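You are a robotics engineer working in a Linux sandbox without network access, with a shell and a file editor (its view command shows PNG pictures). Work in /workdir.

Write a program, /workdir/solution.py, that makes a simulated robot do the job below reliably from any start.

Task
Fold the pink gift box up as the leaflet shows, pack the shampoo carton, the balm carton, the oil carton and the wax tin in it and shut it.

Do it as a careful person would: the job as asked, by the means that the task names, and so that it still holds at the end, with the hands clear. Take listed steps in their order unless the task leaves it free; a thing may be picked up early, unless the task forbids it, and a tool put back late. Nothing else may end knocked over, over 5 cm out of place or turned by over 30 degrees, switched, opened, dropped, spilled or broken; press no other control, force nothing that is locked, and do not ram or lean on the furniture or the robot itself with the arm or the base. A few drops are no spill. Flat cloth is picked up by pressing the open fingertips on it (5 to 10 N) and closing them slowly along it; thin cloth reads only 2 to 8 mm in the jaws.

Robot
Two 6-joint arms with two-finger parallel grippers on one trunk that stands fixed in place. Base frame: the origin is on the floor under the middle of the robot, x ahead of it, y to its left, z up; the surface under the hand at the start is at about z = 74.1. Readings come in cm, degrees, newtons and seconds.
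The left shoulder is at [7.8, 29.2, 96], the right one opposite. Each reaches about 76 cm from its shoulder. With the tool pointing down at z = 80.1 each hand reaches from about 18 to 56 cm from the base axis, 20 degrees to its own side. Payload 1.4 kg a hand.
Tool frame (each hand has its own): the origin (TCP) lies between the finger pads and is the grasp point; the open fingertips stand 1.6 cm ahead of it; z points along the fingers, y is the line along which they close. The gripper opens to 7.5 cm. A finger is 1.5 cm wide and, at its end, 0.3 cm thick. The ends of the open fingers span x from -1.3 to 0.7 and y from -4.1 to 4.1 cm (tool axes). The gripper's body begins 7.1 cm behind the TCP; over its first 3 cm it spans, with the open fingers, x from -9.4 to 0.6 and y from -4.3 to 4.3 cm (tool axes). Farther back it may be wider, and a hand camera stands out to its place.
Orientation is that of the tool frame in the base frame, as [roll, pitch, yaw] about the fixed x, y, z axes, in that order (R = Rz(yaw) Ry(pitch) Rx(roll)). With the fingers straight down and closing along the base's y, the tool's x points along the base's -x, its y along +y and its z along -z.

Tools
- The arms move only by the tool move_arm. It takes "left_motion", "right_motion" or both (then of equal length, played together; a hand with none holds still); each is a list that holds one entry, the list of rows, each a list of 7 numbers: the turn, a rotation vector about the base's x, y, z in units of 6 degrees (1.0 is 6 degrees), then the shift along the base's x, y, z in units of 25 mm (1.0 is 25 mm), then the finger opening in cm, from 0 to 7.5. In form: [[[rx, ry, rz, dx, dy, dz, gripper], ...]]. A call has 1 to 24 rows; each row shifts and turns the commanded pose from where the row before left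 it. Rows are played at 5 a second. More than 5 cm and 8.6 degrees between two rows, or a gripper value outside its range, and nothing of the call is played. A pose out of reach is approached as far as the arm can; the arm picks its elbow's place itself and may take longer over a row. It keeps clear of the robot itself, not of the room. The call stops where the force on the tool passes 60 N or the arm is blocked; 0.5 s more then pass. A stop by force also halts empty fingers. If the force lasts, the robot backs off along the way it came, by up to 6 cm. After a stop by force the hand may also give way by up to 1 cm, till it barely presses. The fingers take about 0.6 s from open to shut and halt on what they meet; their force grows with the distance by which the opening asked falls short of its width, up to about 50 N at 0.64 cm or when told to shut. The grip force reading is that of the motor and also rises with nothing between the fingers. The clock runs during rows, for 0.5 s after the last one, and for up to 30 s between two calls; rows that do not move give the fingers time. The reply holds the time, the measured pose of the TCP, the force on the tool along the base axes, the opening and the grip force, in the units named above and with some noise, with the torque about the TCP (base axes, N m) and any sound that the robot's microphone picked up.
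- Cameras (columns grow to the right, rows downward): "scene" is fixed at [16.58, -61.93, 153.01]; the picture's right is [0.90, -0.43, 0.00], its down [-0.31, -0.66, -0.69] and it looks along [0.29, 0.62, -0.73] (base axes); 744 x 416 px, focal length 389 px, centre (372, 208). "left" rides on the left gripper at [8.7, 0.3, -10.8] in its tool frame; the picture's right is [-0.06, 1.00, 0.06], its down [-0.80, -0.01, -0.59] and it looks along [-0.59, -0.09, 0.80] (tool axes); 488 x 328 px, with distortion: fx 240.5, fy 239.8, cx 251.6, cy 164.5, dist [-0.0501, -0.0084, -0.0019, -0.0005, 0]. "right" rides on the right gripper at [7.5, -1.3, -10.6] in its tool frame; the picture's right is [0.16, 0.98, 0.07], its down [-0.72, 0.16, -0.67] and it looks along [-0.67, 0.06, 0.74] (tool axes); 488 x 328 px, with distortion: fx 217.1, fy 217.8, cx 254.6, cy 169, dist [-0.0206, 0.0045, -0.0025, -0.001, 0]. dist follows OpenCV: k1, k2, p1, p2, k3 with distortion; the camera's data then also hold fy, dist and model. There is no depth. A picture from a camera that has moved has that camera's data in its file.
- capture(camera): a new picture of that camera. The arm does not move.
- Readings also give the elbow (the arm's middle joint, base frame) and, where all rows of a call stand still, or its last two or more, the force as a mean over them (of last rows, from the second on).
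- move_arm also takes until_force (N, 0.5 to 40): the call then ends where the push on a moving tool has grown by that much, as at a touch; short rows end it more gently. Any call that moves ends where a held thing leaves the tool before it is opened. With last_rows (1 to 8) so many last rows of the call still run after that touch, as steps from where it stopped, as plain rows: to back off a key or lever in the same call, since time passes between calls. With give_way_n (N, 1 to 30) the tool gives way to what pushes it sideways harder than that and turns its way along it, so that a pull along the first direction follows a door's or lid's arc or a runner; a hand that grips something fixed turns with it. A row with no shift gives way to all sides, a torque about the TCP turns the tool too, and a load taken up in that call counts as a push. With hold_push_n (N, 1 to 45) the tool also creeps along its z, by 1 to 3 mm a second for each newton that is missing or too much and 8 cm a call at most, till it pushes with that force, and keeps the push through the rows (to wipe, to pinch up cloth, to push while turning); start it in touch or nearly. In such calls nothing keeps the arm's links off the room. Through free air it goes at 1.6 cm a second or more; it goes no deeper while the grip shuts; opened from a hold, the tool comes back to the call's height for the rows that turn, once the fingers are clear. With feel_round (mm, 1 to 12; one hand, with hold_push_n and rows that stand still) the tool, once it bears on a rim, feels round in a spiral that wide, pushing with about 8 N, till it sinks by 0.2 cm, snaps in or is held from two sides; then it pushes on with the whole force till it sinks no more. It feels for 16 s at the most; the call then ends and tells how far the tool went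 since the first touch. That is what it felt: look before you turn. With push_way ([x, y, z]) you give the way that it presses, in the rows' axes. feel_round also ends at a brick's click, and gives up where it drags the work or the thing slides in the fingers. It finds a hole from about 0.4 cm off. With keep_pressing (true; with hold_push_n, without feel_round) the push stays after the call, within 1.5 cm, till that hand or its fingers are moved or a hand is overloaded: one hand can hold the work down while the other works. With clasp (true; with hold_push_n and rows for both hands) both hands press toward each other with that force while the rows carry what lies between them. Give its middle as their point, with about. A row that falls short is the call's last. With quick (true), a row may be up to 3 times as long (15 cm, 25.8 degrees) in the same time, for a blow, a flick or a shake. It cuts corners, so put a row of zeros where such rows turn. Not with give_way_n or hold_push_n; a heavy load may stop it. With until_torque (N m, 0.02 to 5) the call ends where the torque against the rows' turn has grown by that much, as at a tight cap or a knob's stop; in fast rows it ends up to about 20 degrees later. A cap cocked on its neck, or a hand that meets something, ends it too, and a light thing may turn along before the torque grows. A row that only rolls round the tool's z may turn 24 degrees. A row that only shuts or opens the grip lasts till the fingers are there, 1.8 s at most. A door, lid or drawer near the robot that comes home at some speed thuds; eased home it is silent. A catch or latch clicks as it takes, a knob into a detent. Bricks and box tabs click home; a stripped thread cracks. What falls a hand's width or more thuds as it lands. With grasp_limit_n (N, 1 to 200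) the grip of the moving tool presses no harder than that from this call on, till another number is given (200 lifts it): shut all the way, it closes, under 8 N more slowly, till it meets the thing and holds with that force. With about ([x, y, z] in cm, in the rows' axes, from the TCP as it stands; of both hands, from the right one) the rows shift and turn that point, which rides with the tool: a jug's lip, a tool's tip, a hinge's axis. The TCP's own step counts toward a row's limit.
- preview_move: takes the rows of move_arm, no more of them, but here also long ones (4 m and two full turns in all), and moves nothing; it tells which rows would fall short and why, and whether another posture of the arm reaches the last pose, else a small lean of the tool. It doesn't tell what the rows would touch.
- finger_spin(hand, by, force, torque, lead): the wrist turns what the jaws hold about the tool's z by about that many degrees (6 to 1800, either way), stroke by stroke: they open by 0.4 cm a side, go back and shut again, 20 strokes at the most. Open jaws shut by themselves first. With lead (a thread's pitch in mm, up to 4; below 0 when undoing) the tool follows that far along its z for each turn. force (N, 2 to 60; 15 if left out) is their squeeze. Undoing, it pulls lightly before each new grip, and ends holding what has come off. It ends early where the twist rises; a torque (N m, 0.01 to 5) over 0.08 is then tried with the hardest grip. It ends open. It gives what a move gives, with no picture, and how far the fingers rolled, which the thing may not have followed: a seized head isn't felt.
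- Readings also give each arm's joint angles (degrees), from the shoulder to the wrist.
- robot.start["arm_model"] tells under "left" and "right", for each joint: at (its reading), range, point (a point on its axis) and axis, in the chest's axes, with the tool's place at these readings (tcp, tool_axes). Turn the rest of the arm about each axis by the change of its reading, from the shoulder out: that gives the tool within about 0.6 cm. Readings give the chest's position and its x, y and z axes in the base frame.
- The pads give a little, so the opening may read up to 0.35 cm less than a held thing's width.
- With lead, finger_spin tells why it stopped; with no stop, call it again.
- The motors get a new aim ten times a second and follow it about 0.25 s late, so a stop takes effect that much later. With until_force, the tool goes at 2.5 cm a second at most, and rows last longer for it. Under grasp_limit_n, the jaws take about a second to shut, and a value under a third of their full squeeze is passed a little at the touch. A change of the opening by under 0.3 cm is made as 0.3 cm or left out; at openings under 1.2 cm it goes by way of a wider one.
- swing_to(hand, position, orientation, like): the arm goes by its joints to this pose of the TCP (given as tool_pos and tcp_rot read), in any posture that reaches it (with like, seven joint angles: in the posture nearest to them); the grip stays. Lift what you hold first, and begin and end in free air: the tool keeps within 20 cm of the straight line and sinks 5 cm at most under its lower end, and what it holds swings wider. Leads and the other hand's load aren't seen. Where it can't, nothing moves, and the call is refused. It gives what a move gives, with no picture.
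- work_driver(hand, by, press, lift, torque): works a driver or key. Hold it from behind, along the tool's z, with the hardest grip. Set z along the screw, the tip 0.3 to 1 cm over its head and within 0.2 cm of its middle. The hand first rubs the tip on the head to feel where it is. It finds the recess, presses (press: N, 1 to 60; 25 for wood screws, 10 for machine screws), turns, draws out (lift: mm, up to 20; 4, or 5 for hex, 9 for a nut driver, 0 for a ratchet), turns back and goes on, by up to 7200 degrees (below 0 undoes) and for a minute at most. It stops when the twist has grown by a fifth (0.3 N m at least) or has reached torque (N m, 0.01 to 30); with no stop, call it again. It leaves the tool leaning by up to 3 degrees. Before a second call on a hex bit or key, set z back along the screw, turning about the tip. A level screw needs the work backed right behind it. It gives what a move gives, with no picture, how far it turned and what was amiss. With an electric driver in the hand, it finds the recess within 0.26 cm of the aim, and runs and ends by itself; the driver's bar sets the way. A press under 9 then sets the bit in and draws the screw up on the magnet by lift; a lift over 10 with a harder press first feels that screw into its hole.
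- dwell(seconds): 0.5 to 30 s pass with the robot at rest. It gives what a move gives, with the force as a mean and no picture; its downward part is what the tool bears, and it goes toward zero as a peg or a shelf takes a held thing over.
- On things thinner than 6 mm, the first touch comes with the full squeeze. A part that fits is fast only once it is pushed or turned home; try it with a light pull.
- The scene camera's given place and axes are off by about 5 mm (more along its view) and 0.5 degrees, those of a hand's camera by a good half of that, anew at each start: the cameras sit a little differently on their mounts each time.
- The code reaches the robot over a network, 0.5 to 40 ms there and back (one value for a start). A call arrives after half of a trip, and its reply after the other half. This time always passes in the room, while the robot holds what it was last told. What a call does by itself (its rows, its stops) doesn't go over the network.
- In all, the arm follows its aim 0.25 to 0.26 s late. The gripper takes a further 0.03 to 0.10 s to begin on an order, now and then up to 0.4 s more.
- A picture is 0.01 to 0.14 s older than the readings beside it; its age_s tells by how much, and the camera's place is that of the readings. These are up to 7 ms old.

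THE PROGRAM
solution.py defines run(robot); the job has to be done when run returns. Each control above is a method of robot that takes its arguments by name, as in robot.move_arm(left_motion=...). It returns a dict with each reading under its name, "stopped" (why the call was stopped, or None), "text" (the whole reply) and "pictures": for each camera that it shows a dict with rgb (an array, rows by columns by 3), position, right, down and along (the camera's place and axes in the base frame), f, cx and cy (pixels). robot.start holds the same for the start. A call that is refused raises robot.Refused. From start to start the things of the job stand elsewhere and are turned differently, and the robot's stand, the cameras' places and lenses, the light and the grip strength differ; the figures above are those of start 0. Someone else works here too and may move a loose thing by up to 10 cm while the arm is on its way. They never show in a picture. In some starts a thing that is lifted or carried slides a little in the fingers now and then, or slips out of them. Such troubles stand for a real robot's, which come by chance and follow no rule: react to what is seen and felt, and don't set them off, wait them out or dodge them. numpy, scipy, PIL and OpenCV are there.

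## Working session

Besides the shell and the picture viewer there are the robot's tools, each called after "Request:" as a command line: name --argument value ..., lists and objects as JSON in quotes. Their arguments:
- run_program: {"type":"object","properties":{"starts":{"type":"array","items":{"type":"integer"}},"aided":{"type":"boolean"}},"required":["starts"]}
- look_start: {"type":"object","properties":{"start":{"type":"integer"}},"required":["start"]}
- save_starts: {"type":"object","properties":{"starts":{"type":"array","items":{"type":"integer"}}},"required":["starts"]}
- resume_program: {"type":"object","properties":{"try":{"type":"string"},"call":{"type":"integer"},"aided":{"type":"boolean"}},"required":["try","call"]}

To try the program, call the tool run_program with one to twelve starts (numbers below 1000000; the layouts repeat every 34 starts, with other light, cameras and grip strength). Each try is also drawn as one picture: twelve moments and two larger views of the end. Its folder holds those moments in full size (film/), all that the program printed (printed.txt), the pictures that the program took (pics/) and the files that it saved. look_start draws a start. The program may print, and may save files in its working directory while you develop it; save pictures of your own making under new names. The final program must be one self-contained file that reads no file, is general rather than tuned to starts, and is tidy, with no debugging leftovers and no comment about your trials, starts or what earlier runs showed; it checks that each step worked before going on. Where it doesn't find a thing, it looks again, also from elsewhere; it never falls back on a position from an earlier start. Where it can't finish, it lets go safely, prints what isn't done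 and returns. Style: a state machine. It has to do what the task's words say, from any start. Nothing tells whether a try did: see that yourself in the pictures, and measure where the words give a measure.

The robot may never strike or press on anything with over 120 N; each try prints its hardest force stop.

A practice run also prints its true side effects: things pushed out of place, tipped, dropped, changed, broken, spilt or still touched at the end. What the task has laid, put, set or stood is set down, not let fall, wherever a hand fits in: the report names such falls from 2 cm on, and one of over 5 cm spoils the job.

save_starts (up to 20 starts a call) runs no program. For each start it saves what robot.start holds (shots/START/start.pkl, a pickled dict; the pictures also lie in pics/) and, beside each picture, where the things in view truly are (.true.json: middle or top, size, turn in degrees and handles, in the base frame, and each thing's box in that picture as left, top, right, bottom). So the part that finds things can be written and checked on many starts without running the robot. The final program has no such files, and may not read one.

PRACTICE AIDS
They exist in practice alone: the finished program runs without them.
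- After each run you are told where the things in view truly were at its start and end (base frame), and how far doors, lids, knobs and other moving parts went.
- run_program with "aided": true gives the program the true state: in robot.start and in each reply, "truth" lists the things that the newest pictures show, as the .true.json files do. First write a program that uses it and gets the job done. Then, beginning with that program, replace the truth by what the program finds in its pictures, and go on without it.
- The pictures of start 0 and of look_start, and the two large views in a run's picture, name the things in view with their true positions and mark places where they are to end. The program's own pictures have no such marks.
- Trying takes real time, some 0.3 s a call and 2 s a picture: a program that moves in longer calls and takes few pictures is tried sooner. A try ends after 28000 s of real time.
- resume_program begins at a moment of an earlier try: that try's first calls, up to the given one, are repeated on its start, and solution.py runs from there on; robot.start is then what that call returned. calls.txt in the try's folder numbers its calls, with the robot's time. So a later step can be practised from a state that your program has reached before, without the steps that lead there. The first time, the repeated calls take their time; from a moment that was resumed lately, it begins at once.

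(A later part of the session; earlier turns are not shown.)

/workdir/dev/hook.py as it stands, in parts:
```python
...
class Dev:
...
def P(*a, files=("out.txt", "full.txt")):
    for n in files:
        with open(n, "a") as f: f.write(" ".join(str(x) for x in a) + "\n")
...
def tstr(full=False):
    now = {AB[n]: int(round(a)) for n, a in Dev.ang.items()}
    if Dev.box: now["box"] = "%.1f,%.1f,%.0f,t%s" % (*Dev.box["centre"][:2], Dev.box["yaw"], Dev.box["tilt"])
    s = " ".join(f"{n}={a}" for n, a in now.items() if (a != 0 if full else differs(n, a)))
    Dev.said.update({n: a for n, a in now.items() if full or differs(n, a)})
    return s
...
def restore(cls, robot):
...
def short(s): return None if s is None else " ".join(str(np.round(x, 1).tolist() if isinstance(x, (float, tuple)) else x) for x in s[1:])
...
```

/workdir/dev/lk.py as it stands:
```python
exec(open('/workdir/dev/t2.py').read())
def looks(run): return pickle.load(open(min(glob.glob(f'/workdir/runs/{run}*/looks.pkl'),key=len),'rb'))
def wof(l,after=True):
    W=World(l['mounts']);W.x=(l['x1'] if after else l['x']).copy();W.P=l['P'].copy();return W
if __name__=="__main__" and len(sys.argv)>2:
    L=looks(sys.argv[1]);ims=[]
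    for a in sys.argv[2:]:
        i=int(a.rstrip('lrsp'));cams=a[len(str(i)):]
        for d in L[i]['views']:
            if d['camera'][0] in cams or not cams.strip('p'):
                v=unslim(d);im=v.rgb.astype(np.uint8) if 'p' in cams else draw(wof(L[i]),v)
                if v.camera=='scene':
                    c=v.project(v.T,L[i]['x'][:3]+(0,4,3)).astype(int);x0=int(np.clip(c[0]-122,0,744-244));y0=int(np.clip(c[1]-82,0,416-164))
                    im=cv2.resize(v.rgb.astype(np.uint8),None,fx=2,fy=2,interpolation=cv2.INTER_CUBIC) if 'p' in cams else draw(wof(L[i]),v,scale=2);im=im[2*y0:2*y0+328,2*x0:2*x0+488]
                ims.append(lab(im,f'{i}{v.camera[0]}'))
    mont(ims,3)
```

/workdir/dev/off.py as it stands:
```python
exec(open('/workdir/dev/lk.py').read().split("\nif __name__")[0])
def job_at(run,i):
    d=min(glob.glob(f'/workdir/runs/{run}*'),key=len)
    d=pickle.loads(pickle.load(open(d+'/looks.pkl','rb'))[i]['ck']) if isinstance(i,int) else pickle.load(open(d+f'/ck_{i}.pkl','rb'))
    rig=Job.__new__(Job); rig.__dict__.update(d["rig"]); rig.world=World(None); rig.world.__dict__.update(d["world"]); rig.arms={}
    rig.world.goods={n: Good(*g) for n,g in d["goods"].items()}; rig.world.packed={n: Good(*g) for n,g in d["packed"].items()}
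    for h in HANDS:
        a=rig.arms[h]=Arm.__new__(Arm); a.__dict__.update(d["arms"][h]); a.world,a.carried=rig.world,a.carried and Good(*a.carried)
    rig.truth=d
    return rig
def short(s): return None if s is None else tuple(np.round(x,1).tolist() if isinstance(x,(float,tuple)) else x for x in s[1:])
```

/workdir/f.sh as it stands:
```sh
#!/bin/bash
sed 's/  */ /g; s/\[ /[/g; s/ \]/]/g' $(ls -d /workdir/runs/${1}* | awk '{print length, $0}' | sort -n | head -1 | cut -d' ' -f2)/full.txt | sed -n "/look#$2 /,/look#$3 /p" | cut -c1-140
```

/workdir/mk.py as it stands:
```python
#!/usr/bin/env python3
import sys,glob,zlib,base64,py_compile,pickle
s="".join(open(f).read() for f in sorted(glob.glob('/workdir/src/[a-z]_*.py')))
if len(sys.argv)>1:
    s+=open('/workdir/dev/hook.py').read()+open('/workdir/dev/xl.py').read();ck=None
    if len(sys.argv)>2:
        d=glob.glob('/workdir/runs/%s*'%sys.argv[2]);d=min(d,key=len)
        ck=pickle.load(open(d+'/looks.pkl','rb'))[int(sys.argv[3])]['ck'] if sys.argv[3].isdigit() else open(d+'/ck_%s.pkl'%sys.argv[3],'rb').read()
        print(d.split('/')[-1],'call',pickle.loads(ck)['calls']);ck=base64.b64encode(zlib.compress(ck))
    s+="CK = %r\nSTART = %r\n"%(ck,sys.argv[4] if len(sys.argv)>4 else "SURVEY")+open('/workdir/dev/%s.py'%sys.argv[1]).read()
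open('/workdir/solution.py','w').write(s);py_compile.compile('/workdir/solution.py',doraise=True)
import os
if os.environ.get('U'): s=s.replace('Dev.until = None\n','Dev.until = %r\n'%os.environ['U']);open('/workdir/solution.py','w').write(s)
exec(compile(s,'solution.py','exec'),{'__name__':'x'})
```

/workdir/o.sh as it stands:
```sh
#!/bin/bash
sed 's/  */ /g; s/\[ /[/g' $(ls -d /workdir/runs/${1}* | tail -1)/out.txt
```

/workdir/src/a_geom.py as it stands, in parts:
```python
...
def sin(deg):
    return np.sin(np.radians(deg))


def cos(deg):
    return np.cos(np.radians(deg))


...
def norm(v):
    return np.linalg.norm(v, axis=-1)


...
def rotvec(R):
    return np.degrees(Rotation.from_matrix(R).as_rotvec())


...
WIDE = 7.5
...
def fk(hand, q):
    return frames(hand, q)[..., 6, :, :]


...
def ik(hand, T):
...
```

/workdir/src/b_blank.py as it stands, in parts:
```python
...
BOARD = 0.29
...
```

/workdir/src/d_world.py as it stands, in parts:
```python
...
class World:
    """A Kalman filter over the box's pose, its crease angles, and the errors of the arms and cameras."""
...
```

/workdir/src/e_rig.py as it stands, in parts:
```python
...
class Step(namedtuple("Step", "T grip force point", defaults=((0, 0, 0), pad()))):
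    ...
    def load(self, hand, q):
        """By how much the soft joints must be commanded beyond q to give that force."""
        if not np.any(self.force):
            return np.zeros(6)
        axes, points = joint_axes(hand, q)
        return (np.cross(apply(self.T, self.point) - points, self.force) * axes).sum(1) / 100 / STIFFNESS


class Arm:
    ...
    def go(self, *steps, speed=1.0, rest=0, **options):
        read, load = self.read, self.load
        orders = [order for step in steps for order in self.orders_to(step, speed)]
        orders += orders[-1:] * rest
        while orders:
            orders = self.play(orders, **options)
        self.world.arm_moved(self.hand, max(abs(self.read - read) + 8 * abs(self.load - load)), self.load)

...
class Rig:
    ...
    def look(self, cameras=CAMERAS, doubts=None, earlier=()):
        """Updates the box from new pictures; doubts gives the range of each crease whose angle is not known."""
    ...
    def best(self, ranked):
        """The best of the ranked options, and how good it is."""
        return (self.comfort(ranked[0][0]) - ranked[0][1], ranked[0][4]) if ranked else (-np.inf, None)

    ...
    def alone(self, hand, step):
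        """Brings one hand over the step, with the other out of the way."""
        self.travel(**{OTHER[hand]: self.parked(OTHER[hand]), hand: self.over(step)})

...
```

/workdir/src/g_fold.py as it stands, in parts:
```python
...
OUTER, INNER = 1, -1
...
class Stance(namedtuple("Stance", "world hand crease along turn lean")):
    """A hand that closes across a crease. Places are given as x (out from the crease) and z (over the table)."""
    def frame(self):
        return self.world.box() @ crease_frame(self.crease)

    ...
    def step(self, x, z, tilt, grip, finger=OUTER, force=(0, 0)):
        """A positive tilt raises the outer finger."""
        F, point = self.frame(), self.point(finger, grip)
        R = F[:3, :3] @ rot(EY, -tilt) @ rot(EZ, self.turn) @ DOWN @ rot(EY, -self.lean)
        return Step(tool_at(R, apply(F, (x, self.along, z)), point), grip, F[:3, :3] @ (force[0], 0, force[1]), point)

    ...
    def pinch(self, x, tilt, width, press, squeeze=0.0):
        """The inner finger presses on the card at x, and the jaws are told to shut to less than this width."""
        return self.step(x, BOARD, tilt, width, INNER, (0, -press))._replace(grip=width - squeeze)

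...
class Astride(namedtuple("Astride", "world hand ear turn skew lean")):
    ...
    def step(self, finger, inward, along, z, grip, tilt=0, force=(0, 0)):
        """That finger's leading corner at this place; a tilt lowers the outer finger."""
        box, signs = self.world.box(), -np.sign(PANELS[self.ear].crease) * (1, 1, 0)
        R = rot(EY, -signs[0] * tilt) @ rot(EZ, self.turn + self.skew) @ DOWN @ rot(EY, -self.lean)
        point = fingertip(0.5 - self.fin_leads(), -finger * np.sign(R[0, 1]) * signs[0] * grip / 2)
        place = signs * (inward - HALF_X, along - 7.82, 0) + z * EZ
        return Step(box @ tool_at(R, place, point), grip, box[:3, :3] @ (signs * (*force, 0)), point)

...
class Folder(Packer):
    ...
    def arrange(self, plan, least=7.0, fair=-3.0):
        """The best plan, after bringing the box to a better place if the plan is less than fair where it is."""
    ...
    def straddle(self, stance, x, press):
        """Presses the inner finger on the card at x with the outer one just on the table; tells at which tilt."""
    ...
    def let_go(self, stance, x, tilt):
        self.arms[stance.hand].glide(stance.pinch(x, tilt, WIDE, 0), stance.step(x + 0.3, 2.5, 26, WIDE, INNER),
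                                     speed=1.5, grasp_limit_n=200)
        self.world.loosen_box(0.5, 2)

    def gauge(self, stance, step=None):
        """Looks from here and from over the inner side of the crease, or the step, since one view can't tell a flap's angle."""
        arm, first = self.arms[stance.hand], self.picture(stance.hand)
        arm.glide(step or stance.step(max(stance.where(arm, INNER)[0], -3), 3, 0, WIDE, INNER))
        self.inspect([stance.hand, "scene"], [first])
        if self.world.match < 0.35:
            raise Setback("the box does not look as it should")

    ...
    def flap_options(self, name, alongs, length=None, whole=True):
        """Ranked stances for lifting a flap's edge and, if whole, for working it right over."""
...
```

```bash
cd /workdir && python3 dev/lk.py 082_start6 4
```

```text
(no output)
```

View /workdir/v/a.png

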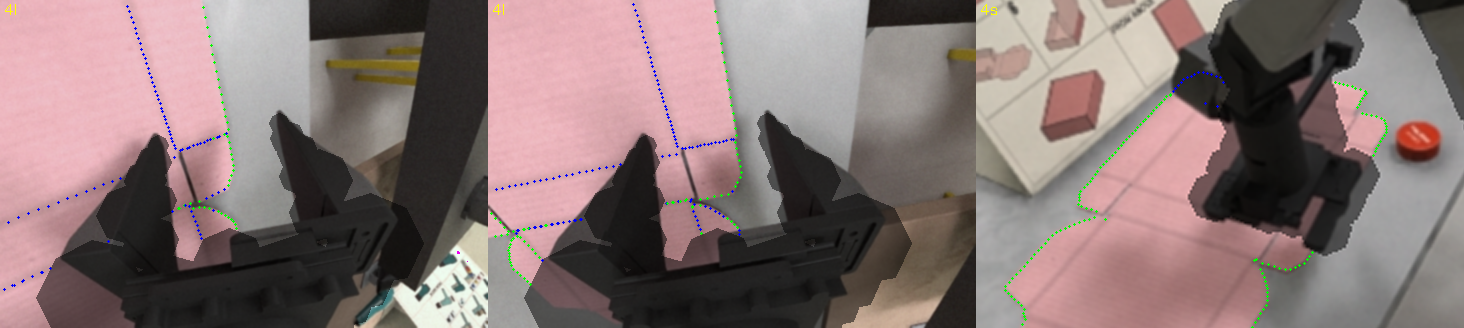

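Request:
resume_program --try "082_start6" --call 28 --aided true

```text
start 6: the program ran to its end; ended at 72 s after 37 calls; force stops 0; side effects: the hand isn't clear of care box; picture: runs/083_start6/film.png
truly, at the start (base frame, cm): pink gift box middle [50.7, 5.0, 74.1], turned 0.0 degrees; shampoo carton middle [42.9, 43.4, 75.0], turned 44.0 degrees; pink gift box inside top [50.7, 5.2, 74.3], turned 0.0 degrees; balm carton middle [38.0, -36.3, 75.1], turned -124.0 degrees; oil carton middle [59.1, -35.0, 75.1], turned 164.0 degrees; wax tin middle [32.5, -5.3, 75.1], turned -33.0 degrees; pink gift box left back ear middle [39.2, 15.5, 74.1], turned to 0.0 degrees (shut 90.0, open 0.0); pink gift box left side middle [39.2, 5.0, 74.1], turned to 0.0 degrees (shut 90.0, open 0.0); pink gift box left lid wing middle [40.2, 25.8, 74.1], turned to 0.0 degrees (shut 90.0, open 0.0); pink gift box back wall middle [50.7, 15.6, 74.1], turned to -0.0 degrees (shut 90.0, open 0.0); pink gift box left front ear middle [39.2, -5.7, 74.1], turned to -0.0 degrees (shut 90.0, open 0.0); pink gift box lid middle [50.7, 25.6, 74.1], turned to 0.0 degrees (shut 90.0, open 0.0); pink gift box inner wall middle [50.7, -10.8, 74.1], turned to 0.0 degrees (shut 90.0, open 0.0); pink gift box front wall middle [50.7, -5.5, 74.1], turned to -0.0 degrees (shut 90.0, open 0.0); pink gift box wall top middle [50.7, -8.2, 74.1], turned to -0.0 degrees (shut 90.0, open 0.0); pink gift box lid flap middle [50.6, 35.1, 74.1], turned to 0.0 degrees (shut 90.0, open 0.0)
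truly, at the end (base frame, cm): pink gift box middle [51.0, 4.9, 74.1], turned 0.0 degrees; shampoo carton middle [42.9, 43.4, 75.0], turned 44.0 degrees; pink gift box inside top [51.0, 5.0, 74.3], turned 0.0 degrees; balm carton middle [38.0, -36.3, 75.1], turned -124.0 degrees; oil carton middle [59.1, -35.0, 75.1], turned 164.0 degrees; wax tin middle [32.5, -5.3, 75.1], turned -33.0 degrees; pink gift box left back ear middle [39.5, 15.3, 74.1], turned to 0.0 degrees (shut 90.0, open 0.0); pink gift box left side middle [39.5, 4.8, 74.1], turned to 0.0 degrees (shut 90.0, open 0.0); pink gift box back wall middle [51.0, 15.4, 74.1], turned to -0.0 degrees (shut 90.0, open 0.0); pink gift box left lid wing middle [40.4, 25.6, 74.1], turned to 0.0 degrees (shut 90.0, open 0.0); pink gift box left front ear middle [39.6, -5.9, 74.1], turned to 0.0 degrees (shut 90.0, open 0.0); pink gift box lid middle [50.9, 25.4, 74.1], turned to 0.0 degrees (shut 90.0, open 0.0); pink gift box front wall middle [51.1, -5.7, 74.1], turned to 0.0 degrees (shut 90.0, open 0.0); pink gift box wall top middle [51.1, -8.4, 74.1], turned to -0.0 degrees (shut 90.0, open 0.0); pink gift box right back ear middle [62.5, 15.4, 74.1], turned to 0.0 degrees (shut 90.0, open 0.0); pink gift box right side middle [62.5, 4.9, 74.1], turned to 0.0 degrees (shut 90.0, open 0.0)
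truly, parts that move: pink gift box left back ear turns from 90 (shut) to 0 (open) degrees: 0 at the start, 0 to 0 on the way, 0 at the end; pink gift box left side turns from 90 (shut) to 0 (open) degrees: 0 at the start, 0 to 12.3 on the way, 0 at the end; pink gift box left lid wing turns from 90 (shut) to 0 (open) degrees: 0 at the start, 0 to 0 on the way, 0 at the end; pink gift box back wall turns from 90 (shut) to 0 (open) degrees: -0 at the start, -0 to -0 on the way, -0 at the end; pink gift box left front ear turns from 90 (shut) to 0 (open) degrees: -0 at the start, -0 to -0 on the way, 0 at the end; pink gift box lid turns from 90 (shut) to 0 (open) degrees: 0 at the start, 0 to 0 on the way, 0 at the end; pink gift box inner wall turns from 90 (shut) to 0 (open) degrees: 0 at the start, 0 to 0 on the way, 0 at the end; pink gift box front wall turns from 90 (shut) to 0 (open) degrees: -0 at the start, -0 to -0 on the way, 0 at the end
```

```bash
cd /workdir && ./o.sh | tr '\n' ';'
```

```text
left side- -6 -90 -12; look#-1 c34 l 0.40 [0.1 0.8 -0. 1.4] ;level -3.7 g7.35/2 F-1 x-1.87 a0.0 ;pinch g6.72/4 F-1 x-1.62 a0.1 ;-3.7 g6.72/4 F-1 x-1.79 a0.1 ;-2.5 g6.58/10 F4 x-1.57 a0.2 ;-1.3 g6.58/8 F5 x-1.65 a1.4 ;-0.1 g6.54/8 F5 x-1.68 a2.9 ;1.1 g6.44/10 F4 x-1.64 a4.4 ;2.3 g6.44/10 F5 x-1.72 a5.5 ;3.5 g6.33/11 F5 x-1.66 a6.9 ;4.7 g6.33/11 F5 x-1.69 a8.6 ;5.9 g6.19/11 F5 x-1.58 a9.7 ;7.1 g6.09/11 F5 x-1.54 a11.1 ;8.3 g6.05/10 F5 x-1.49 a12.3 ;9.5 g5.71/0 F5 x-1.40 a0.0 ; look#-1 c60 l 0.45 [-0. 0.8 -0.1 1.3] ; >> stopped in row 5 (left hand): the arm was blocked (hand on something outside); the commanded pose is now the measured one;Traceback (most recent call last):; File "solution.py", line 2397, in run; try: main(Spy(robot)); ~~~~^^^^^^^^^^^^; File "solution.py",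 line 2433, in main; level = job.straddle(stance, length - 7.05, press); say("level", level); File "solution.py", line 1731, in straddle; arm.go(stance.pinch(x, tilt, WIDE, press)); ~~~~~~^^^^^^^^^^^^^^^^^^^^^^^^^^^^^^^^^^^^; File "solution.py", line 2350, in go; try: _go(self, *steps, **kw); ~~~^^^^^^^^^^^^^^^^^^^^; File "solution.py", line 957, in go; orders = self.play(orders, **options); File "solution.py", line 931, in play; raise Setback(f"the {self.hand} arm was stopped");<run_path>.Setback: the left arm was stopped;;END call 65 t=72 box=51.0,4.9,0,t0;
```

```bash
cd /workdir && cat > dev/x3.py <<'EOF'
def main(robot):
    Dev.cheat = False; Dev.verbose = 0; Dev.maxfails = 0; Dev.until = None; Dev.keep = False
    job = restore(Job, robot); W = job.world
    stance, = job.arrange(lambda: job.best(job.flap_options("side-", (0, -3, 3, -6, 6)))); P(short(stance))
    arm = job.arms[stance.hand]; length = 4.74
    job.alone(stance.hand, stance.step(-2.3, 0, 0, WIDE, INNER)); job.look()
    Dev.verbose = -1
    def lag():
        a, b = fk(arm.hand, [arm.command, arm.read]); return "d%.1f/%.0f/%.0f" % (norm(a[:3, 3] - b[:3, 3]), norm(rotvec(a[:3, :3] @ b[:3, :3].T)), abs(arm.command - arm.read).max())
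    def say(*a): P(*a, "g%.2f/%.0f" % (arm.width, arm.squeeze), "F%.0f,%.0f" % (arm.force @ stance.frame()[:3, 0], arm.force[2]), "a%.1f" % Dev.ang["side-"], lag())
    for press, ff in ((28, 0.33), (34, 0.3)):
      try:
        level = job.straddle(stance, length - 7.05, 28); say("level", level)
        def pinched(tilt, more=0.0):
            width = np.interp(tilt, (level, 12, 26), (6.6, 5.6, 5.4))
            x = np.sqrt(length ** 2 - (width * sin(max(tilt + 2, 0))) ** 2) - width * cos(tilt)
            return stance.step(x, BOARD, tilt, width + more, INNER, (-ff * press, -press))
        arm.go(stance.pinch(length - 7.05, level, 7.2, press, 0.6), rest=1); say("pinch")
        for tilt in np.arange(level, 10, 2.4):
            arm.go(pinched(tilt), pinched(tilt + 1.2)); say("%.1f" % (tilt + 1.2))
      except Setback: pass
      job.let_go(stance, -2, 10); job.gauge(stance); P(tstr())
    job.straddle(stance, length - 9, 28)
    for f in range(32, 54, 2):
        arm.go(stance.pinch(length - 9, -3, WIDE, f)); say(f)
EOF
./mk.py x3 082_start6 2
```

```text
082_start6 call 28
```

Request:
resume_program --try "082_start6" --call 28 --aided true

```text
start 6: the program ran to its end; ended at 95 s after 62 calls; force stops 0; side effects: care box left side is still touched; picture: runs/084_start6/film.png
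truly, at the start (base frame, cm): pink gift box middle [50.7, 5.0, 74.1], turned 0.0 degrees; shampoo carton middle [42.9, 43.4, 75.0], turned 44.0 degrees; pink gift box inside top [50.7, 5.2, 74.3], turned 0.0 degrees; balm carton middle [38.0, -36.3, 75.1], turned -124.0 degrees; oil carton middle [59.1, -35.0, 75.1], turned 164.0 degrees; wax tin middle [32.5, -5.3, 75.1], turned -33.0 degrees; pink gift box left back ear middle [39.2, 15.5, 74.1], turned to 0.0 degrees (shut 90.0, open 0.0); pink gift box left side middle [39.2, 5.0, 74.1], turned to 0.0 degrees (shut 90.0, open 0.0); pink gift box left lid wing middle [40.2, 25.8, 74.1], turned to 0.0 degrees (shut 90.0, open 0.0); pink gift box back wall middle [50.7, 15.6, 74.1], turned to -0.0 degrees (shut 90.0, open 0.0); pink gift box left front ear middle [39.2, -5.7, 74.1], turned to -0.0 degrees (shut 90.0, open 0.0); pink gift box lid middle [50.7, 25.6, 74.1], turned to 0.0 degrees (shut 90.0, open 0.0); pink gift box inner wall middle [50.7, -10.8, 74.1], turned to 0.0 degrees (shut 90.0, open 0.0); pink gift box front wall middle [50.7, -5.5, 74.1], turned to -0.0 degrees (shut 90.0, open 0.0); pink gift box wall top middle [50.7, -8.2, 74.1], turned to -0.0 degrees (shut 90.0, open 0.0); pink gift box lid flap middle [50.6, 35.1, 74.1], turned to 0.0 degrees (shut 90.0, open 0.0)
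truly, at the end (base frame, cm): pink gift box middle [55.4, 6.7, 74.1], turned -8.0 degrees; shampoo carton middle [42.9, 43.4, 75.0], turned 44.0 degrees; pink gift box inside top [55.4, 6.9, 74.3], turned -8.0 degrees; balm carton middle [38.0, -36.3, 75.1], turned -124.0 degrees; oil carton middle [59.1, -35.0, 75.1], turned 164.0 degrees; wax tin middle [32.5, -5.3, 75.1], turned -33.0 degrees; pink gift box left back ear middle [45.4, 18.6, 74.2], turned to 1.1 degrees (shut 90.0, open 0.0); pink gift box left side middle [44.0, 8.2, 74.1], turned to -0.0 degrees (shut 90.0, open 0.0); pink gift box back wall middle [56.8, 17.1, 74.1], turned to -0.0 degrees (shut 90.0, open 0.0); pink gift box left lid wing middle [47.8, 28.7, 74.1], turned to 0.0 degrees (shut 90.0, open 0.0); pink gift box lid middle [58.2, 27.0, 74.1], turned to -0.0 degrees (shut 90.0, open 0.0); pink gift box left front ear middle [42.6, -2.4, 74.1], turned to 0.0 degrees (shut 90.0, open 0.0); pink gift box front wall middle [54.0, -3.7, 74.1], turned to 0.1 degrees (shut 90.0, open 0.0); pink gift box right back ear middle [68.2, 15.5, 74.1], turned to 0.0 degrees (shut 90.0, open 0.0); pink gift box right side middle [66.8, 5.2, 74.1], turned to 0.1 degrees (shut 90.0, open 0.0); pink gift box wall top middle [53.7, -6.4, 74.1], turned to 0.0 degrees (shut 90.0, open 0.0)
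truly, parts that move: pink gift box left back ear turns from 90 (shut) to 0 (open) degrees: 0 at the start, 0 to 1.1 on the way, 1.1 at the end; pink gift box left side turns from 90 (shut) to 0 (open) degrees: 0 at the start, -0.1 to 0.2 on the way, -0 at the end; pink gift box left lid wing turns from 90 (shut) to 0 (open) degrees: 0 at the start, 0 to 0 on the way, 0 at the end; pink gift box back wall turns from 90 (shut) to 0 (open) degrees: -0 at the start, -0 to 0.1 on the way, -0 at the end; pink gift box left front ear turns from 90 (shut) to 0 (open) degrees: -0 at the start, -0 to -0 on the way, 0 at the end; pink gift box lid turns from 90 (shut) to 0 (open) degrees: 0 at the start, 0 to 0 on the way, -0 at the end; pink gift box inner wall turns from 90 (shut) to 0 (open) degrees: 0 at the start, 0 to 0 on the way, -0 at the end; pink gift box front wall turns from 90 (shut) to 0 (open) degrees: -0 at the start, -0 to 0.1 on the way, 0.1 at the end
```

```bash
cd /workdir && ./o.sh | grep -v "File\|\^\|^ *[a-z_.]*(" | cut -c1-80 | tr '\n' ';'
```

```text
left side- -6 -90 -12; look#-1 c34 l 0.45 [0.1 0.8 -0. 1.4] ;level -3.7 g7.35/1 F-3,25 a0.0 d13.2/25/11;pinch g6.75/6 F-1,26 a0.2 d13.0/25/11;-2.5 g6.40/0 F1,23 a0.2 d8.5/15/11;-0.1 g6.40/0 F1,20 a0.2 d8.3/15/11;2.3 g6.12/0 F1,21 a0.2 d7.7/14/10;4.7 g6.09/0 F7,22 a0.2 d7.1/12/9;7.1 g6.05/0 F7,24 a0.2 d6.9/11/9;9.5 g5.71/0 F8,23 a0.0 d6.7/10/8;; look#-1 c54 l 0.49 [-0.1 0.9 -0.1 1.3] ;level -3.7 g7.49/1 F-1,23 a0.0 d12.6/24/10;pinch g6.65/3 F-3,28 a0.0 d15.2/29/12;-2.5 g6.61/0 F1,30 a0.0 d9.4/16/13;-0.1 g6.30/2 F7,30 a0.0 d8.9/15/13;2.3 g6.26/0 F9,30 a0.0 d8.5/14/12;4.7 g6.09/0 F8,30 a0.0 d8.4/13/12;7.1 g6.09/0 F11,30 a0.0 d8.3/12/12;9.5 g5.67/0 F10,31 a0.0 d8.4/12/11;; look#-1 c74 l 0.40 [-0.1 0.9 -0.1 1.3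] ;32 g7.38/0 F-9,30 a-0.1 d15.0/27/12;34 g7.38/0 F-10,31 a-0.1 d16.0/29/13;36 g7.38/0 F-9,32 a-0.1 d16.9/31/14;38 g7.38/0 F-12,35 a-0.1 d17.9/33/15;40 g7.38/0 F-10,36 a-0.1 d18.8/34/16;42 g7.35/0 F-10,37 a-0.1 d19.7/36/17; >> stopped in row 1 (left hand): the arm was blocked (hand on something outside;Traceback (most recent call last):; try: main(Spy(robot)); try: _go(self, *steps, **kw); orders = self.play(orders, **options); raise Setback(f"the {self.hand} arm was stopped");<run_path>.Setback: the left arm was stopped;;END call 90 t=95 be-=1 box=55.4,6.7,-8,t0;
```

```bash
cd /workdir; ./f.sh 082_start22 14 18 | cut -c1-100 | head -42; ./f.sh 082_start22 18 61 | grep "look.*:\|drag\|SETB" | cut -c1-75 | tail -14
```

```text
 look#14 c144 ls 0.38 [-1.8 1.1 0.3 2.7] fe+:2/-18 s-:-2/0
 crack left side- 6 -90 19 4.7 26
 l [-6.9 -6. 2.4] m [-0. 0. -0.1] F [-2 0 0] g7.5/0 
 look#15 c146 l 0.26 [-1.8 1.1 0.3 2.7] fe+:2/-18
 l [-6.7 -5.9 1.4] m [0.1 0.1 0.3] F [-4 0 -4] g7.5/0 
 l [-6.8 -5.9 1.4] m [0.1 0.1 0.3] F [0 0 -2] g7.5/0 
 l [-6.8 -5.8 1.4] m [0.1 0.2 0.3] F [0 -1 -2] g7.5/0 
 l [-6.9 -5.8 1.2] m [-0. 0.2 0.9] F [1 -1 -11] g7.4/0 
 l [-6.9 -5.9 0.8] m [-0. 0.1 0.5] F [-8 1 -31] g7.3/0 
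 l [-6.7 -5.9 0.7] m [0.1 0.1 0.4] F [-6 1 -29] g7.4/0 
 l [-6.8 -5.8 0.7] m [0. 0.2 0.4] F [-8 0 -28] g7.4/0 
 l [-6.7 -5.9 0.5] m [0.2 0.1 0.3] F [-8 0 -29] g7.4/0 
 l [-6.5 -5.8 0.4] m [0.3 0.2 0.1] F [-6 0 -27] g7.4/0 
 l [-6.5 -5.9 0.4] m [0.3 0.1 0.1] F [-6 0 -27] g7.4/0 
 l [-6.4 -5.9 0.2] m [0.4 0.1 -0.] F [-4 0 -28] g7.4/0 
 l [-6.8 -5.8 0.2] m [0.1 0.2 -0.1] F [-2 -1 -28] g6.8/10 
 l [-5.9 -5.2 -0.1] m [2.5 0.8 -0.4] F [2 -1 -24] g5.5/0 
 l [-5.6 -5.3 -0.5] m [2.7 0.7 -0.8] F [-1 0 -25] g6.3/0 
 l [-5.9 -5.9 2.1] m [0.1 0.1 -0.4] F [-3 1 -1] g7.5/0 
 l [-6.2 -6. 3.] m [-0. -0. -0.] F [-2 1 0] g7.5/0 
 look#16 c165 ls 0.38 [-1.8 1. 0.3 2.6] fe+:2/-18 s-:-2/0
 crack left side- 6 -90 19 4.7 26
 l [-6.9 -6.1 2.2] m [-0. -0.1 -0.3] F [-3 1 0] g7.5/0 
 look#17 c167 l 0.26 [-1.8 1. 0.3 2.7] fe+:2/-18
 l [-6.6 -5.9 1.4] m [0.2 0.1 0.3] F [0 0 -3] g7.5/0 
 l [-6.6 -5.9 1.4] m [0.3 0.1 0.3] F [-2 0 0] g7.5/0 
 l [-6.8 -5.9 1.5] m [0.1 0.1 0.4] F [-2 0 -1] g7.5/0 
 l [-6.9 -5.8 1.2] m [-0.1 0.2 0.9] F [-8 2 -10] g7.4/0 
 l [-7. -5.9 0.7] m [-0.1 0.1 0.4] F [-10 0 -31] g7.3/0 
 l [-6.8 -5.9 0.8] m [0. 0.1 0.5] F [-6 -1 -28] g7.4/0 
 l [-6.7 -5.9 0.7] m [0.2 0.1 0.4] F [-5 0 -29] g7.4/0 
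 l [-6.7 -5.9 0.6] m [0.2 0.1 0.3] F [-6 0 -29] g7.4/0 
 l [-6.6 -5.9 0.5] m [0.3 0.1 0.2] F [-7 0 -28] g7.4/0 
 l [-6.6 -5.9 0.4] m [0.3 0.1 0.2] F [-6 0 -28] g7.4/0 
 l [-6.6 -5.8 0.4] m [0.3 0.2 0.1] F [-6 0 -28] g7.4/0 
 l [-6.9 -5.9 0.2] m [-0. 0.1 -0.1] F [-3 1 -27] g6.7/9 
 l [-5.9 -5.1 -0.2] m [2.5 0.9 -0.5] F [2 -1 -26] g5.5/0 
 l [-5.7 -5.3 -0.5] m [2.6 0.7 -0.8] F [0 0 -26] g6.3/0 
 l [-6.2 -6. 2.1] m [-0.2 -0. -0.4] F [0 0 0] g7.5/0 box=44.5,9.3,171,t0
 l [-6.3 -5.9 3.] m [-0.1 0.1 0.] F [-1 1 0] g7.5/0 
 look#18 c186 ls 0.39 [-1.8 1. 0.3 2.2] fe+:2/-18 s-:-2/0
 look#48 c470 ls 0.51 [-1.3 0.9 0.5 362.4] fe+:2/-18 s-:4/10
 look#49 c472 l 0.57 [-1.2 0.9 0.4 362.2] fe+:3/-18 s-:4/10
 look#50 c484 ls 0.62 [-1. 0.9 0.4 361.9] fe+:3/-18 s-:-4/17
 look#51 c486 l 0.61 [-0.9 0.9 0.4 361.8] fe+:3/-18 s-:-3/17
 look#52 c500 ls 0.63 [-1.2 0.9 0.5 361.9] fe+:3/-18 s-:-4/22
 look#53 c502 l 0.57 [-1.1 0.9 0.5 361.8] fe+:3/-18 s-:-3/22
 look#54 c515 ls 0.64 [-1.4 0.8 0.5 362.5] fe+:3/-18 s-:7/26
 look#55 c517 l 0.56 [-1.3 0.8 0.5 362.5] fe+:3/-18 s-:7/26
 look#56 c529 ls 0.45 [-1.6 0.8 0.5 362.6] fe+:3/-18 s-:15/29
 look#57 c544 ls 0.54 [-1.6 0.8 0.5 362.2] fe+:3/-18 s+:92/87 s-:64/65
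 look#58 c559 ls 0.56 [-1.6 0.8 0.5 362.2] fe+:2/-18 s+:92/87 s-:79/81 be-:
 look#59 c571 ls 0.61 [-1.6 0.8 0.5 363.1] fe+:2/-18 s-:84/86 be-:-17/-13 f
 look#60 c581 ls 0.62 [-1.5 0.8 0.5 362.9] fe+:2/-18 s-:87/89 be-:-22/-18 f
 look#61 c585 lrs 0.82 [-1.5 0.8 0.5 362.7] fe+:2/-18 s-:88/89 be-:-20/-18 
```

```bash
cd /workdir && cat > /tmp/t.py <<'EOF'
exec(open('/workdir/dev/off.py').read())
import re
out=[]
for run in ('079_start8','079_start9','079_start10','079_start12','079_start4'):
    L=open(f'/workdir/runs/{run}/full.txt').read().split('\n');LK=pickle.load(open(f'/workdir/runs/{run}/looks.pkl','rb'));lk=0
    for i,l in enumerate(L):
        w=l.split()
        if w and w[0].startswith('look#'): lk=int(w[0][5:])
        if w and w[0]=='crack':
            W=World(None);W.x=LK[lk]['x1'];s=Stance(W,w[1],w[2],float(w[3]),int(w[4]),int(w[5]))
            st=s.step(-1,BOARD,26,5.4,INNER,(-5.6,-28));q=ik(s.hand,st.T);a,b=fk(s.hand,[q,q+st.load(s.hand,q)])
            seg='\n'.join(L[i+1:i+20]).split('crack')[0]
            out.append((round(norm(a[:3,3]-b[:3,3]),1),round(norm(rotvec(a[:3,:3]@b[:3,:3].T))),'B'*('blocked' in seg)))
print(*[f'{a}/{b}{c}' for a,b,c in sorted(out)[-16:]])
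EOF
python3 /tmp/t.py; grep -n "GEAR_GIVE =\|STICTION =" src/a_geom.py
```

```text
11.6/18 11.9/16 15.0/24 16.1/29 17.1/31 19.3/36 21.3/39 21.3/39 21.3/40 22.1/41B 22.2/39B 22.3/38 22.3/39 22.5/41B 22.6/39 23.9/43B
107:STICTION = np.array([0.12, 0.38, 0.28, 0.22, 0.2, 0.22])           # how far a joint trails its command
108:GEAR_GIVE = 0.07                                                   # unread give, as a share of the read one
```

```bash
cd /workdir && ls && wc -l src/*.py && cat src/a_geom.py src/b_blank.py
```

```text
__pycache__
b.sh
dev
f.sh
mk.py
o.sh
pics
runs
shots
solution.py
src
start0
v
   194 src/a_geom.py
   120 src/b_blank.py
   159 src/c_view.py
   264 src/d_world.py
    80 src/e_goods.py
   361 src/e_rig.py
   213 src/f_pack.py
   558 src/g_fold.py
   302 src/h_job.py
    55 src/i_run.py
  2306 total
"""Fold the pink gift box as its leaflet shows, pack the four goods in it and shut it.

Lengths are in cm, angles in degrees, forces in newtons.
"""
import enum
import itertools
import re
from collections import namedtuple
from contextlib import contextmanager
from functools import partial

import cv2
import numpy as np
from scipy.ndimage import maximum_filter1d
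from scipy.optimize import least_squares
from scipy.spatial.distance import cdist
from scipy.spatial.transform import Rotation

# ---------------------------------------------------------------- geometry

EX, EY, EZ = np.eye(3)
RAD = np.pi / 180
DOWN = np.diag([-1.0, 1.0, -1.0])


def sin(deg):
    return np.sin(np.radians(deg))


def cos(deg):
    return np.cos(np.radians(deg))


def ray(deg):
    return np.array([cos(deg), sin(deg)])


def heading(v):
    return np.degrees(np.arctan2(v[1], v[0]))


def wrap(deg, period=360):
    return (deg + period / 2) % period - period / 2


def norm(v):
    return np.linalg.norm(v, axis=-1)


def unit(v):
    return np.asarray(v, float) / norm(v)


def rot(axis, deg):
    """Turn about a unit axis; an array of angles gives an array of matrices."""
    x, y, z = axis
    K = np.array([[0, -z, y], [z, 0, -x], [-y, x, 0]], float)
    deg = np.asarray(deg, float)[..., None, None]
    return np.eye(3) + sin(deg) * K + (1 - cos(deg)) * (K @ K)


def rotvec(R):
    return np.degrees(Rotation.from_matrix(R).as_rotvec())


def pose(R=np.eye(3), p=(0, 0, 0)):
    T = np.zeros(R.shape[:-2] + (4, 4))
    T[..., :3, :3], T[..., :3, 3], T[..., 3, 3] = R, p, 1
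    return T


def nudge(six):
    return pose(cv2.Rodrigues(np.radians(six[3:]))[0], six[:3])


def inv(T):
    return pose(T[:3, :3].T, -T[:3, :3].T @ T[:3, 3])


def apply(T, points):
    return np.asarray(points, float) @ T[:3, :3].T + T[:3, 3]


def corners_of(block):
    return apply(block[0], list(itertools.product(*zip(*block[1:]))))


def top_of(block):
    return corners_of(block)[:, 2].max()


def block_distance(points, T, low, high):
    p = apply(inv(T), points)
    out = np.maximum(low - p, p - high)
    return norm(np.maximum(out, 0)) + np.minimum(out.max(-1), 0)


# ---------------------------------------------------------------- the arms

HANDS = ("left", "right")
CAMERAS = (*HANDS, "scene")
SIDE = {"left": 1, "right": -1}
OTHER = {"left": "right", "right": "left"}
JOINT_LOW = np.array([-148.0, -88.0, 28.0, -88.0, 2.0, -118.0])
JOINT_HIGH = np.array([173.0, 118.0, 175.0, 88.0, 178.0, 118.0])
STIFFNESS = np.array([80.0, 80.0, 80.0, 10.0, 10.0, 10.0]) * RAD   # N m for each degree
STICTION = np.array([0.12, 0.38, 0.28, 0.22, 0.2, 0.22])           # how far a joint trails its command
GEAR_GIVE = 0.07                                                   # unread give, as a share of the read one
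WIDE = 7.5


def frames(hand, q):
    """Poses of the six joints and the tool; q may hold many postures."""
    s, q = SIDE[hand], np.asarray(q, float)
    links = ((-s * EZ, 0, (6, 30 * s, 96)), (EY, 0, (2, 0, 0)), (EY, 90, (0, 0, 26.4)),
             (EY, 90, (24.5, 0, 6)), (s * EX, 90, (0, 0, -7.4)), (s * EZ, 0, (0, 0, 0)))
    chain = [np.eye(4)]
    for j, (axis, zero, offset) in enumerate(links):
        chain.append(chain[-1] @ pose(rot(axis, q[..., j] - zero), offset))
    return np.stack(chain[1:] + [chain[-1] @ pose(DOWN, (-4.4, 0, -16.63))], -3)


def fk(hand, q):
    return frames(hand, q)[..., 6, :, :]


def joint_axes(hand, q):
    """Each joint's axis and a point on it."""
    s, F = SIDE[hand], frames(hand, q)[:6]
    return np.einsum("nij,nj->ni", F[:, :3, :3], [-s * EZ, EY, EY, EY, s * EX, s * EZ]), F[:, :3, 3]


def ik(hand, T):
    s = SIDE[hand]
    wrist = apply(T, (-4.4, 0, -16.63)) - (6, 30 * s, 96)
    M = rot(EZ, -heading(wrist)) @ T[:3, :3] @ DOWN
    pitch = heading((M[2, 2], M[0, 2]))
    roll = np.degrees(np.arcsin(np.clip(-M[1, 2], -1, 1)))
    out, up = norm(wrist[:2]) - 2 + 7.4 * sin(pitch), wrist[2] + 7.4 * cos(pitch)
    a, b = 26.4, np.hypot(24.5, 6)
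    stretch = (out * out + up * up - a * a - b * b) / (2 * a * b)
    bend = np.degrees(np.arccos(np.clip(stretch, -1, 1))) - 60 * max(stretch - 1, 0)
    shoulder = heading((up, out)) - heading((a + b * cos(bend), b * sin(bend)))
    elbow = bend + heading((24.5, 6))
    return np.array([-s * heading(wrist), shoulder, elbow, 180 + pitch - shoulder - elbow,
                     90 + s * roll, s * heading((M[1, 1], M[1, 0]))])


def joint_margin(q):
    return np.minimum(q - JOINT_LOW, JOINT_HIGH - q).min(-1)


def arm_balls():
    """Balls that cover an arm: frame, place in it, radius, which finger carries it, and whether it is a finger's blade."""
    balls = []
    for k in (1, -1):
        balls += [(6, x, k * y, z, r, k, 1) for x, y, z, r in (
            (-0.1, 0.1, 1.1, 0.5), (-0.5, 0.3, 0, 0.9), (-0.5, 0.5, -1.5, 1.0), (-2.2, 0.4, -1.6, 0.9),
            (-0.9, 1.1, -3.3, 1.4), (-3.4, 1.0, -3.6, 1.4))]
        balls += [(6, x, k * 2, -6.6, 1.7, k, 0) for x in (-1.1, -4.4, -7.8)]
        balls += [(6, x, k * 2.4, -8, 2.1, 0, 0) for x in (-1.6, -7.2)]
    balls += [(6, x, 0, z, r, 0, 0) for x, z, r in (
        (-1, -6.8, 1.4), (-7.8, -6.8, 1.4), (-4.4, -11.5, 3.2), (-4.4, -16.6, 3.5),
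        (2.5, -13, 1.0), (6, -13, 1.0), (9.3, -12.2, 2.0))]
    balls += [(3, -4, 0, -7.4, 3.3, 0, 0), (3, -3, 0, -3.5, 3, 0, 0), (3, 0, 0, 0, 4, 0, 0)]
    balls += [(2, x, 0, 6, 3.5, 0, 0) for x in (4, 9, 14, 19)] + [(2, 0, 0, 0, 4.5, 0, 0)]
    return np.array(balls, float)


BALLS = arm_balls()
RADII, BLADE = BALLS[:, 4], BALLS[:, 6] > 0


def ball_places(hand, q, grip):
    F = frames(hand, q)[..., BALLS[:, 0].astype(int), :3, :]
    local = BALLS[:, 1:4] + np.multiply.outer(grip / 2, np.outer(BALLS[:, 5], EY))
    return np.einsum("...ij,...j->...i", F[..., :3], local) + F[..., 3]


def pad(across=0.0):
    """A fingertip's corner on the camera's side, so far from the middle along the closing line."""
    return np.array([0.4, across, 1.6])


def tool_at(R, place, point=pad()):
    """The tool pose that brings this point of the tool to that place."""
    return pose(R, np.asarray(place, float) - R @ point)


def blade_corners(finger, grip):
    """Corners of the last 3 cm of a finger (1 or -1)."""
    return np.array([(x, finger * (grip / 2 + y), z) for x, y, z in (
        (0.45, 0, 1.6), (0.45, 0.26, 1.6), (-0.6, 0, 1.6), (-0.6, 0.26, 1.6),
        (0.45, 0, -1.4), (0.45, 1.15, -1.4), (-3.2, 0, -1.4), (-3.2, 0.5, -1.4))])


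# ---------------------------------------------------------------- the blank
# Its own frame has the origin on the table under the floor's middle, and y toward the lid.

BOARD = 0.29
MID = BOARD / 2
HALF_X, HALF_Y, WALL, LID = 9.16, 8.16, 4.72, 15.29
TOP = WALL + BOARD
Panel = namedtuple("Panel", "parent crease axis outline")


def blank_panels():
    def whole(half):
        return half + [(-x, y) for x, y in half[::-1]]

    panels = {
        "floor": (None, (0, 0), EX, whole([(HALF_X, -HALF_Y), (HALF_X, HALF_Y)])),
        "front": ("floor", (0, -HALF_Y), -EX, whole([(HALF_X, -12.88), (HALF_X, -HALF_Y)])),
        "rim": ("front", (0, -12.88), -EX, whole([(8.68, -13.54), (8.68, -12.88)])),
        "inner": ("rim", (0, -13.54), -EX, whole([(3.4, -17.95), (3.4, -18.18), (6.75, -18.18), (6.75, -17.95),
                                                  (8.68, -17.95), (8.68, -13.54)])),
        "back": ("floor", (0, HALF_Y), EX, whole([(HALF_X, HALF_Y), (HALF_X, 12.87)])),
        "lid": ("back", (0, 12.87), EX, whole([(8.7, 12.87), (8.7, 28.16)])),
        "flap": ("lid", (0, 28.16), EX, whole([(8.2, 28.16), (7.0, 32.0)])),
    }
    for s, tag in ((1, "+"), (-1, "-")):
        for name, parent, crease, axis, outline in (
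            ("side", "floor", (HALF_X, 0), -s * EY, [(HALF_X, -7.82), (13.9, -7.82), (13.9, 7.82), (HALF_X, 7.82)]),
            ("front ear", "side" + tag, (11.5, -7.82), -EX,
             [(9.36, -13.66), (12.55, -13.66), (13.72, -11.7), (13.72, -7.82), (9.36, -7.82)]),
            ("back ear", "side" + tag, (11.5, 7.82), EX,
             [(9.36, 7.82), (13.72, 7.82), (13.72, 11.3), (12.55, 13.1), (9.36, 13.1)]),
            ("wing", "lid", (8.7, 21.8), -s * EY,
             [(8.7, 13.5), (9.7, 13.85), (10.9, 15.0), (11.8, 16.3), (12.5, 17.7), (12.5, 26.0), (8.7, 27.45)]),
        ):
            panels[name + tag] = (parent, (s * crease[0], crease[1]), axis, [(s * x, y) for x, y in outline][::s])
    return {name: Panel(parent, np.array([*crease, MID]), axis, np.array(outline, float))
            for name, (parent, crease, axis, outline) in panels.items()}


PANELS = blank_panels()
NAMES = list(PANELS)
SIDES = ("side+", "side-")
SLOTS = [np.array([(x, -7.78), (x, -7.26), (x + 3.65, -7.26), (x + 3.65, -7.78)]) for x in (-6.9, 3.25)]


def lineage(name):
    return [name] + lineage(PANELS[name].parent) if name else []


CARRIES = np.array([[a in lineage(b) for b in NAMES] for a in NAMES])


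def cell(xy):
    return np.clip(np.rint((xy + (16, 20)) * 20), 0, (639, 1079)).astype(np.int32)


def blank_map():
    """Raster of the flat blank: each cell holds its panel's number, or -1."""
    raster = np.full((1080, 640), -1, np.int32)
    for i, name in enumerate(NAMES):
        cv2.fillPoly(raster, [cell(PANELS[name].outline)], i)
    return cv2.fillPoly(raster, [cell(slot) for slot in SLOTS], -1)


BLANK_MAP = blank_map()


def panel_at(xy):
    ij = cell(xy)
    return BLANK_MAP[ij[..., 1], ij[..., 0]]


def edge_samples(step=0.6):
    """Points along all panel edges: panel number, place, outward direction, and whether the edge is a cut one."""
    rows = []
    for i, name in enumerate(NAMES):
        for loop in [PANELS[name].outline] + (SLOTS if name == "floor" else []):
            for a, b in zip(loop, np.roll(loop, -1, 0)):
                n, out = int(round(norm(b - a) / step)), unit(b - a)[::-1] * (1, -1)
                for k in range(n):
                    p = a + (b - a) * (k + 0.5) / n
                    rows.append((i, *p, MID, *out, 0, panel_at(p + 0.09 * out) < 0))
    rows = np.array(rows)
    return rows[:, 0].astype(int), rows[:, 1:4], rows[:, 4:7], rows[:, 7] > 0


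EDGE_PANEL, EDGE_PLACE, EDGE_OUT, EDGE_CUT = edge_samples()


def folded(box, angles):
    """Pose of each panel, from flat coordinates to the base frame."""
    poses = {}
    for name, (parent, crease, axis, _) in PANELS.items():
        R = rot(axis, angles.get(name, 0.0))
        poses[name] = poses[parent] @ pose(R, crease - R @ crease) if parent else box
    return poses


def crease_frame(name):
    """In flat coordinates: the origin is under the crease, x points out along the flat panel, z up."""
    _, crease, axis, _ = PANELS[name]
    return pose(np.column_stack([np.cross(EZ, axis), -axis, EZ]), crease * (1, 1, 0))


def panel_blocks(poses):
    return [(T, np.append(PANELS[name].outline.min(0), 0), np.append(PANELS[name].outline.max(0), BOARD))
            for name, T in poses.items()]


def hits(poses, eye, targets):
    """For each panel and each ray from the eye through a target: how far along they meet (1 at the target)."""
    T, numbers = np.array(list(poses.values())), [[NAMES.index(name)] for name in poses]
    start = np.einsum("pji,pj->pi", T[:, :3, :3], eye - T[:, :3, 3])[:, None]
    way = (targets - eye) @ T[:, :3, :3]
    face = MID + np.multiply.outer((0, MID), np.sign(start[..., 2] - MID))
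    t = (face - start[..., 2]) / np.where(abs(way[..., 2]) < 1e-6, 1e-6, way[..., 2])
    hit = (t > 0) & (panel_at(start[..., :2] + t[..., None] * way[..., :2]) == numbers)
    return np.where(hit, t, np.inf).min(0)
```

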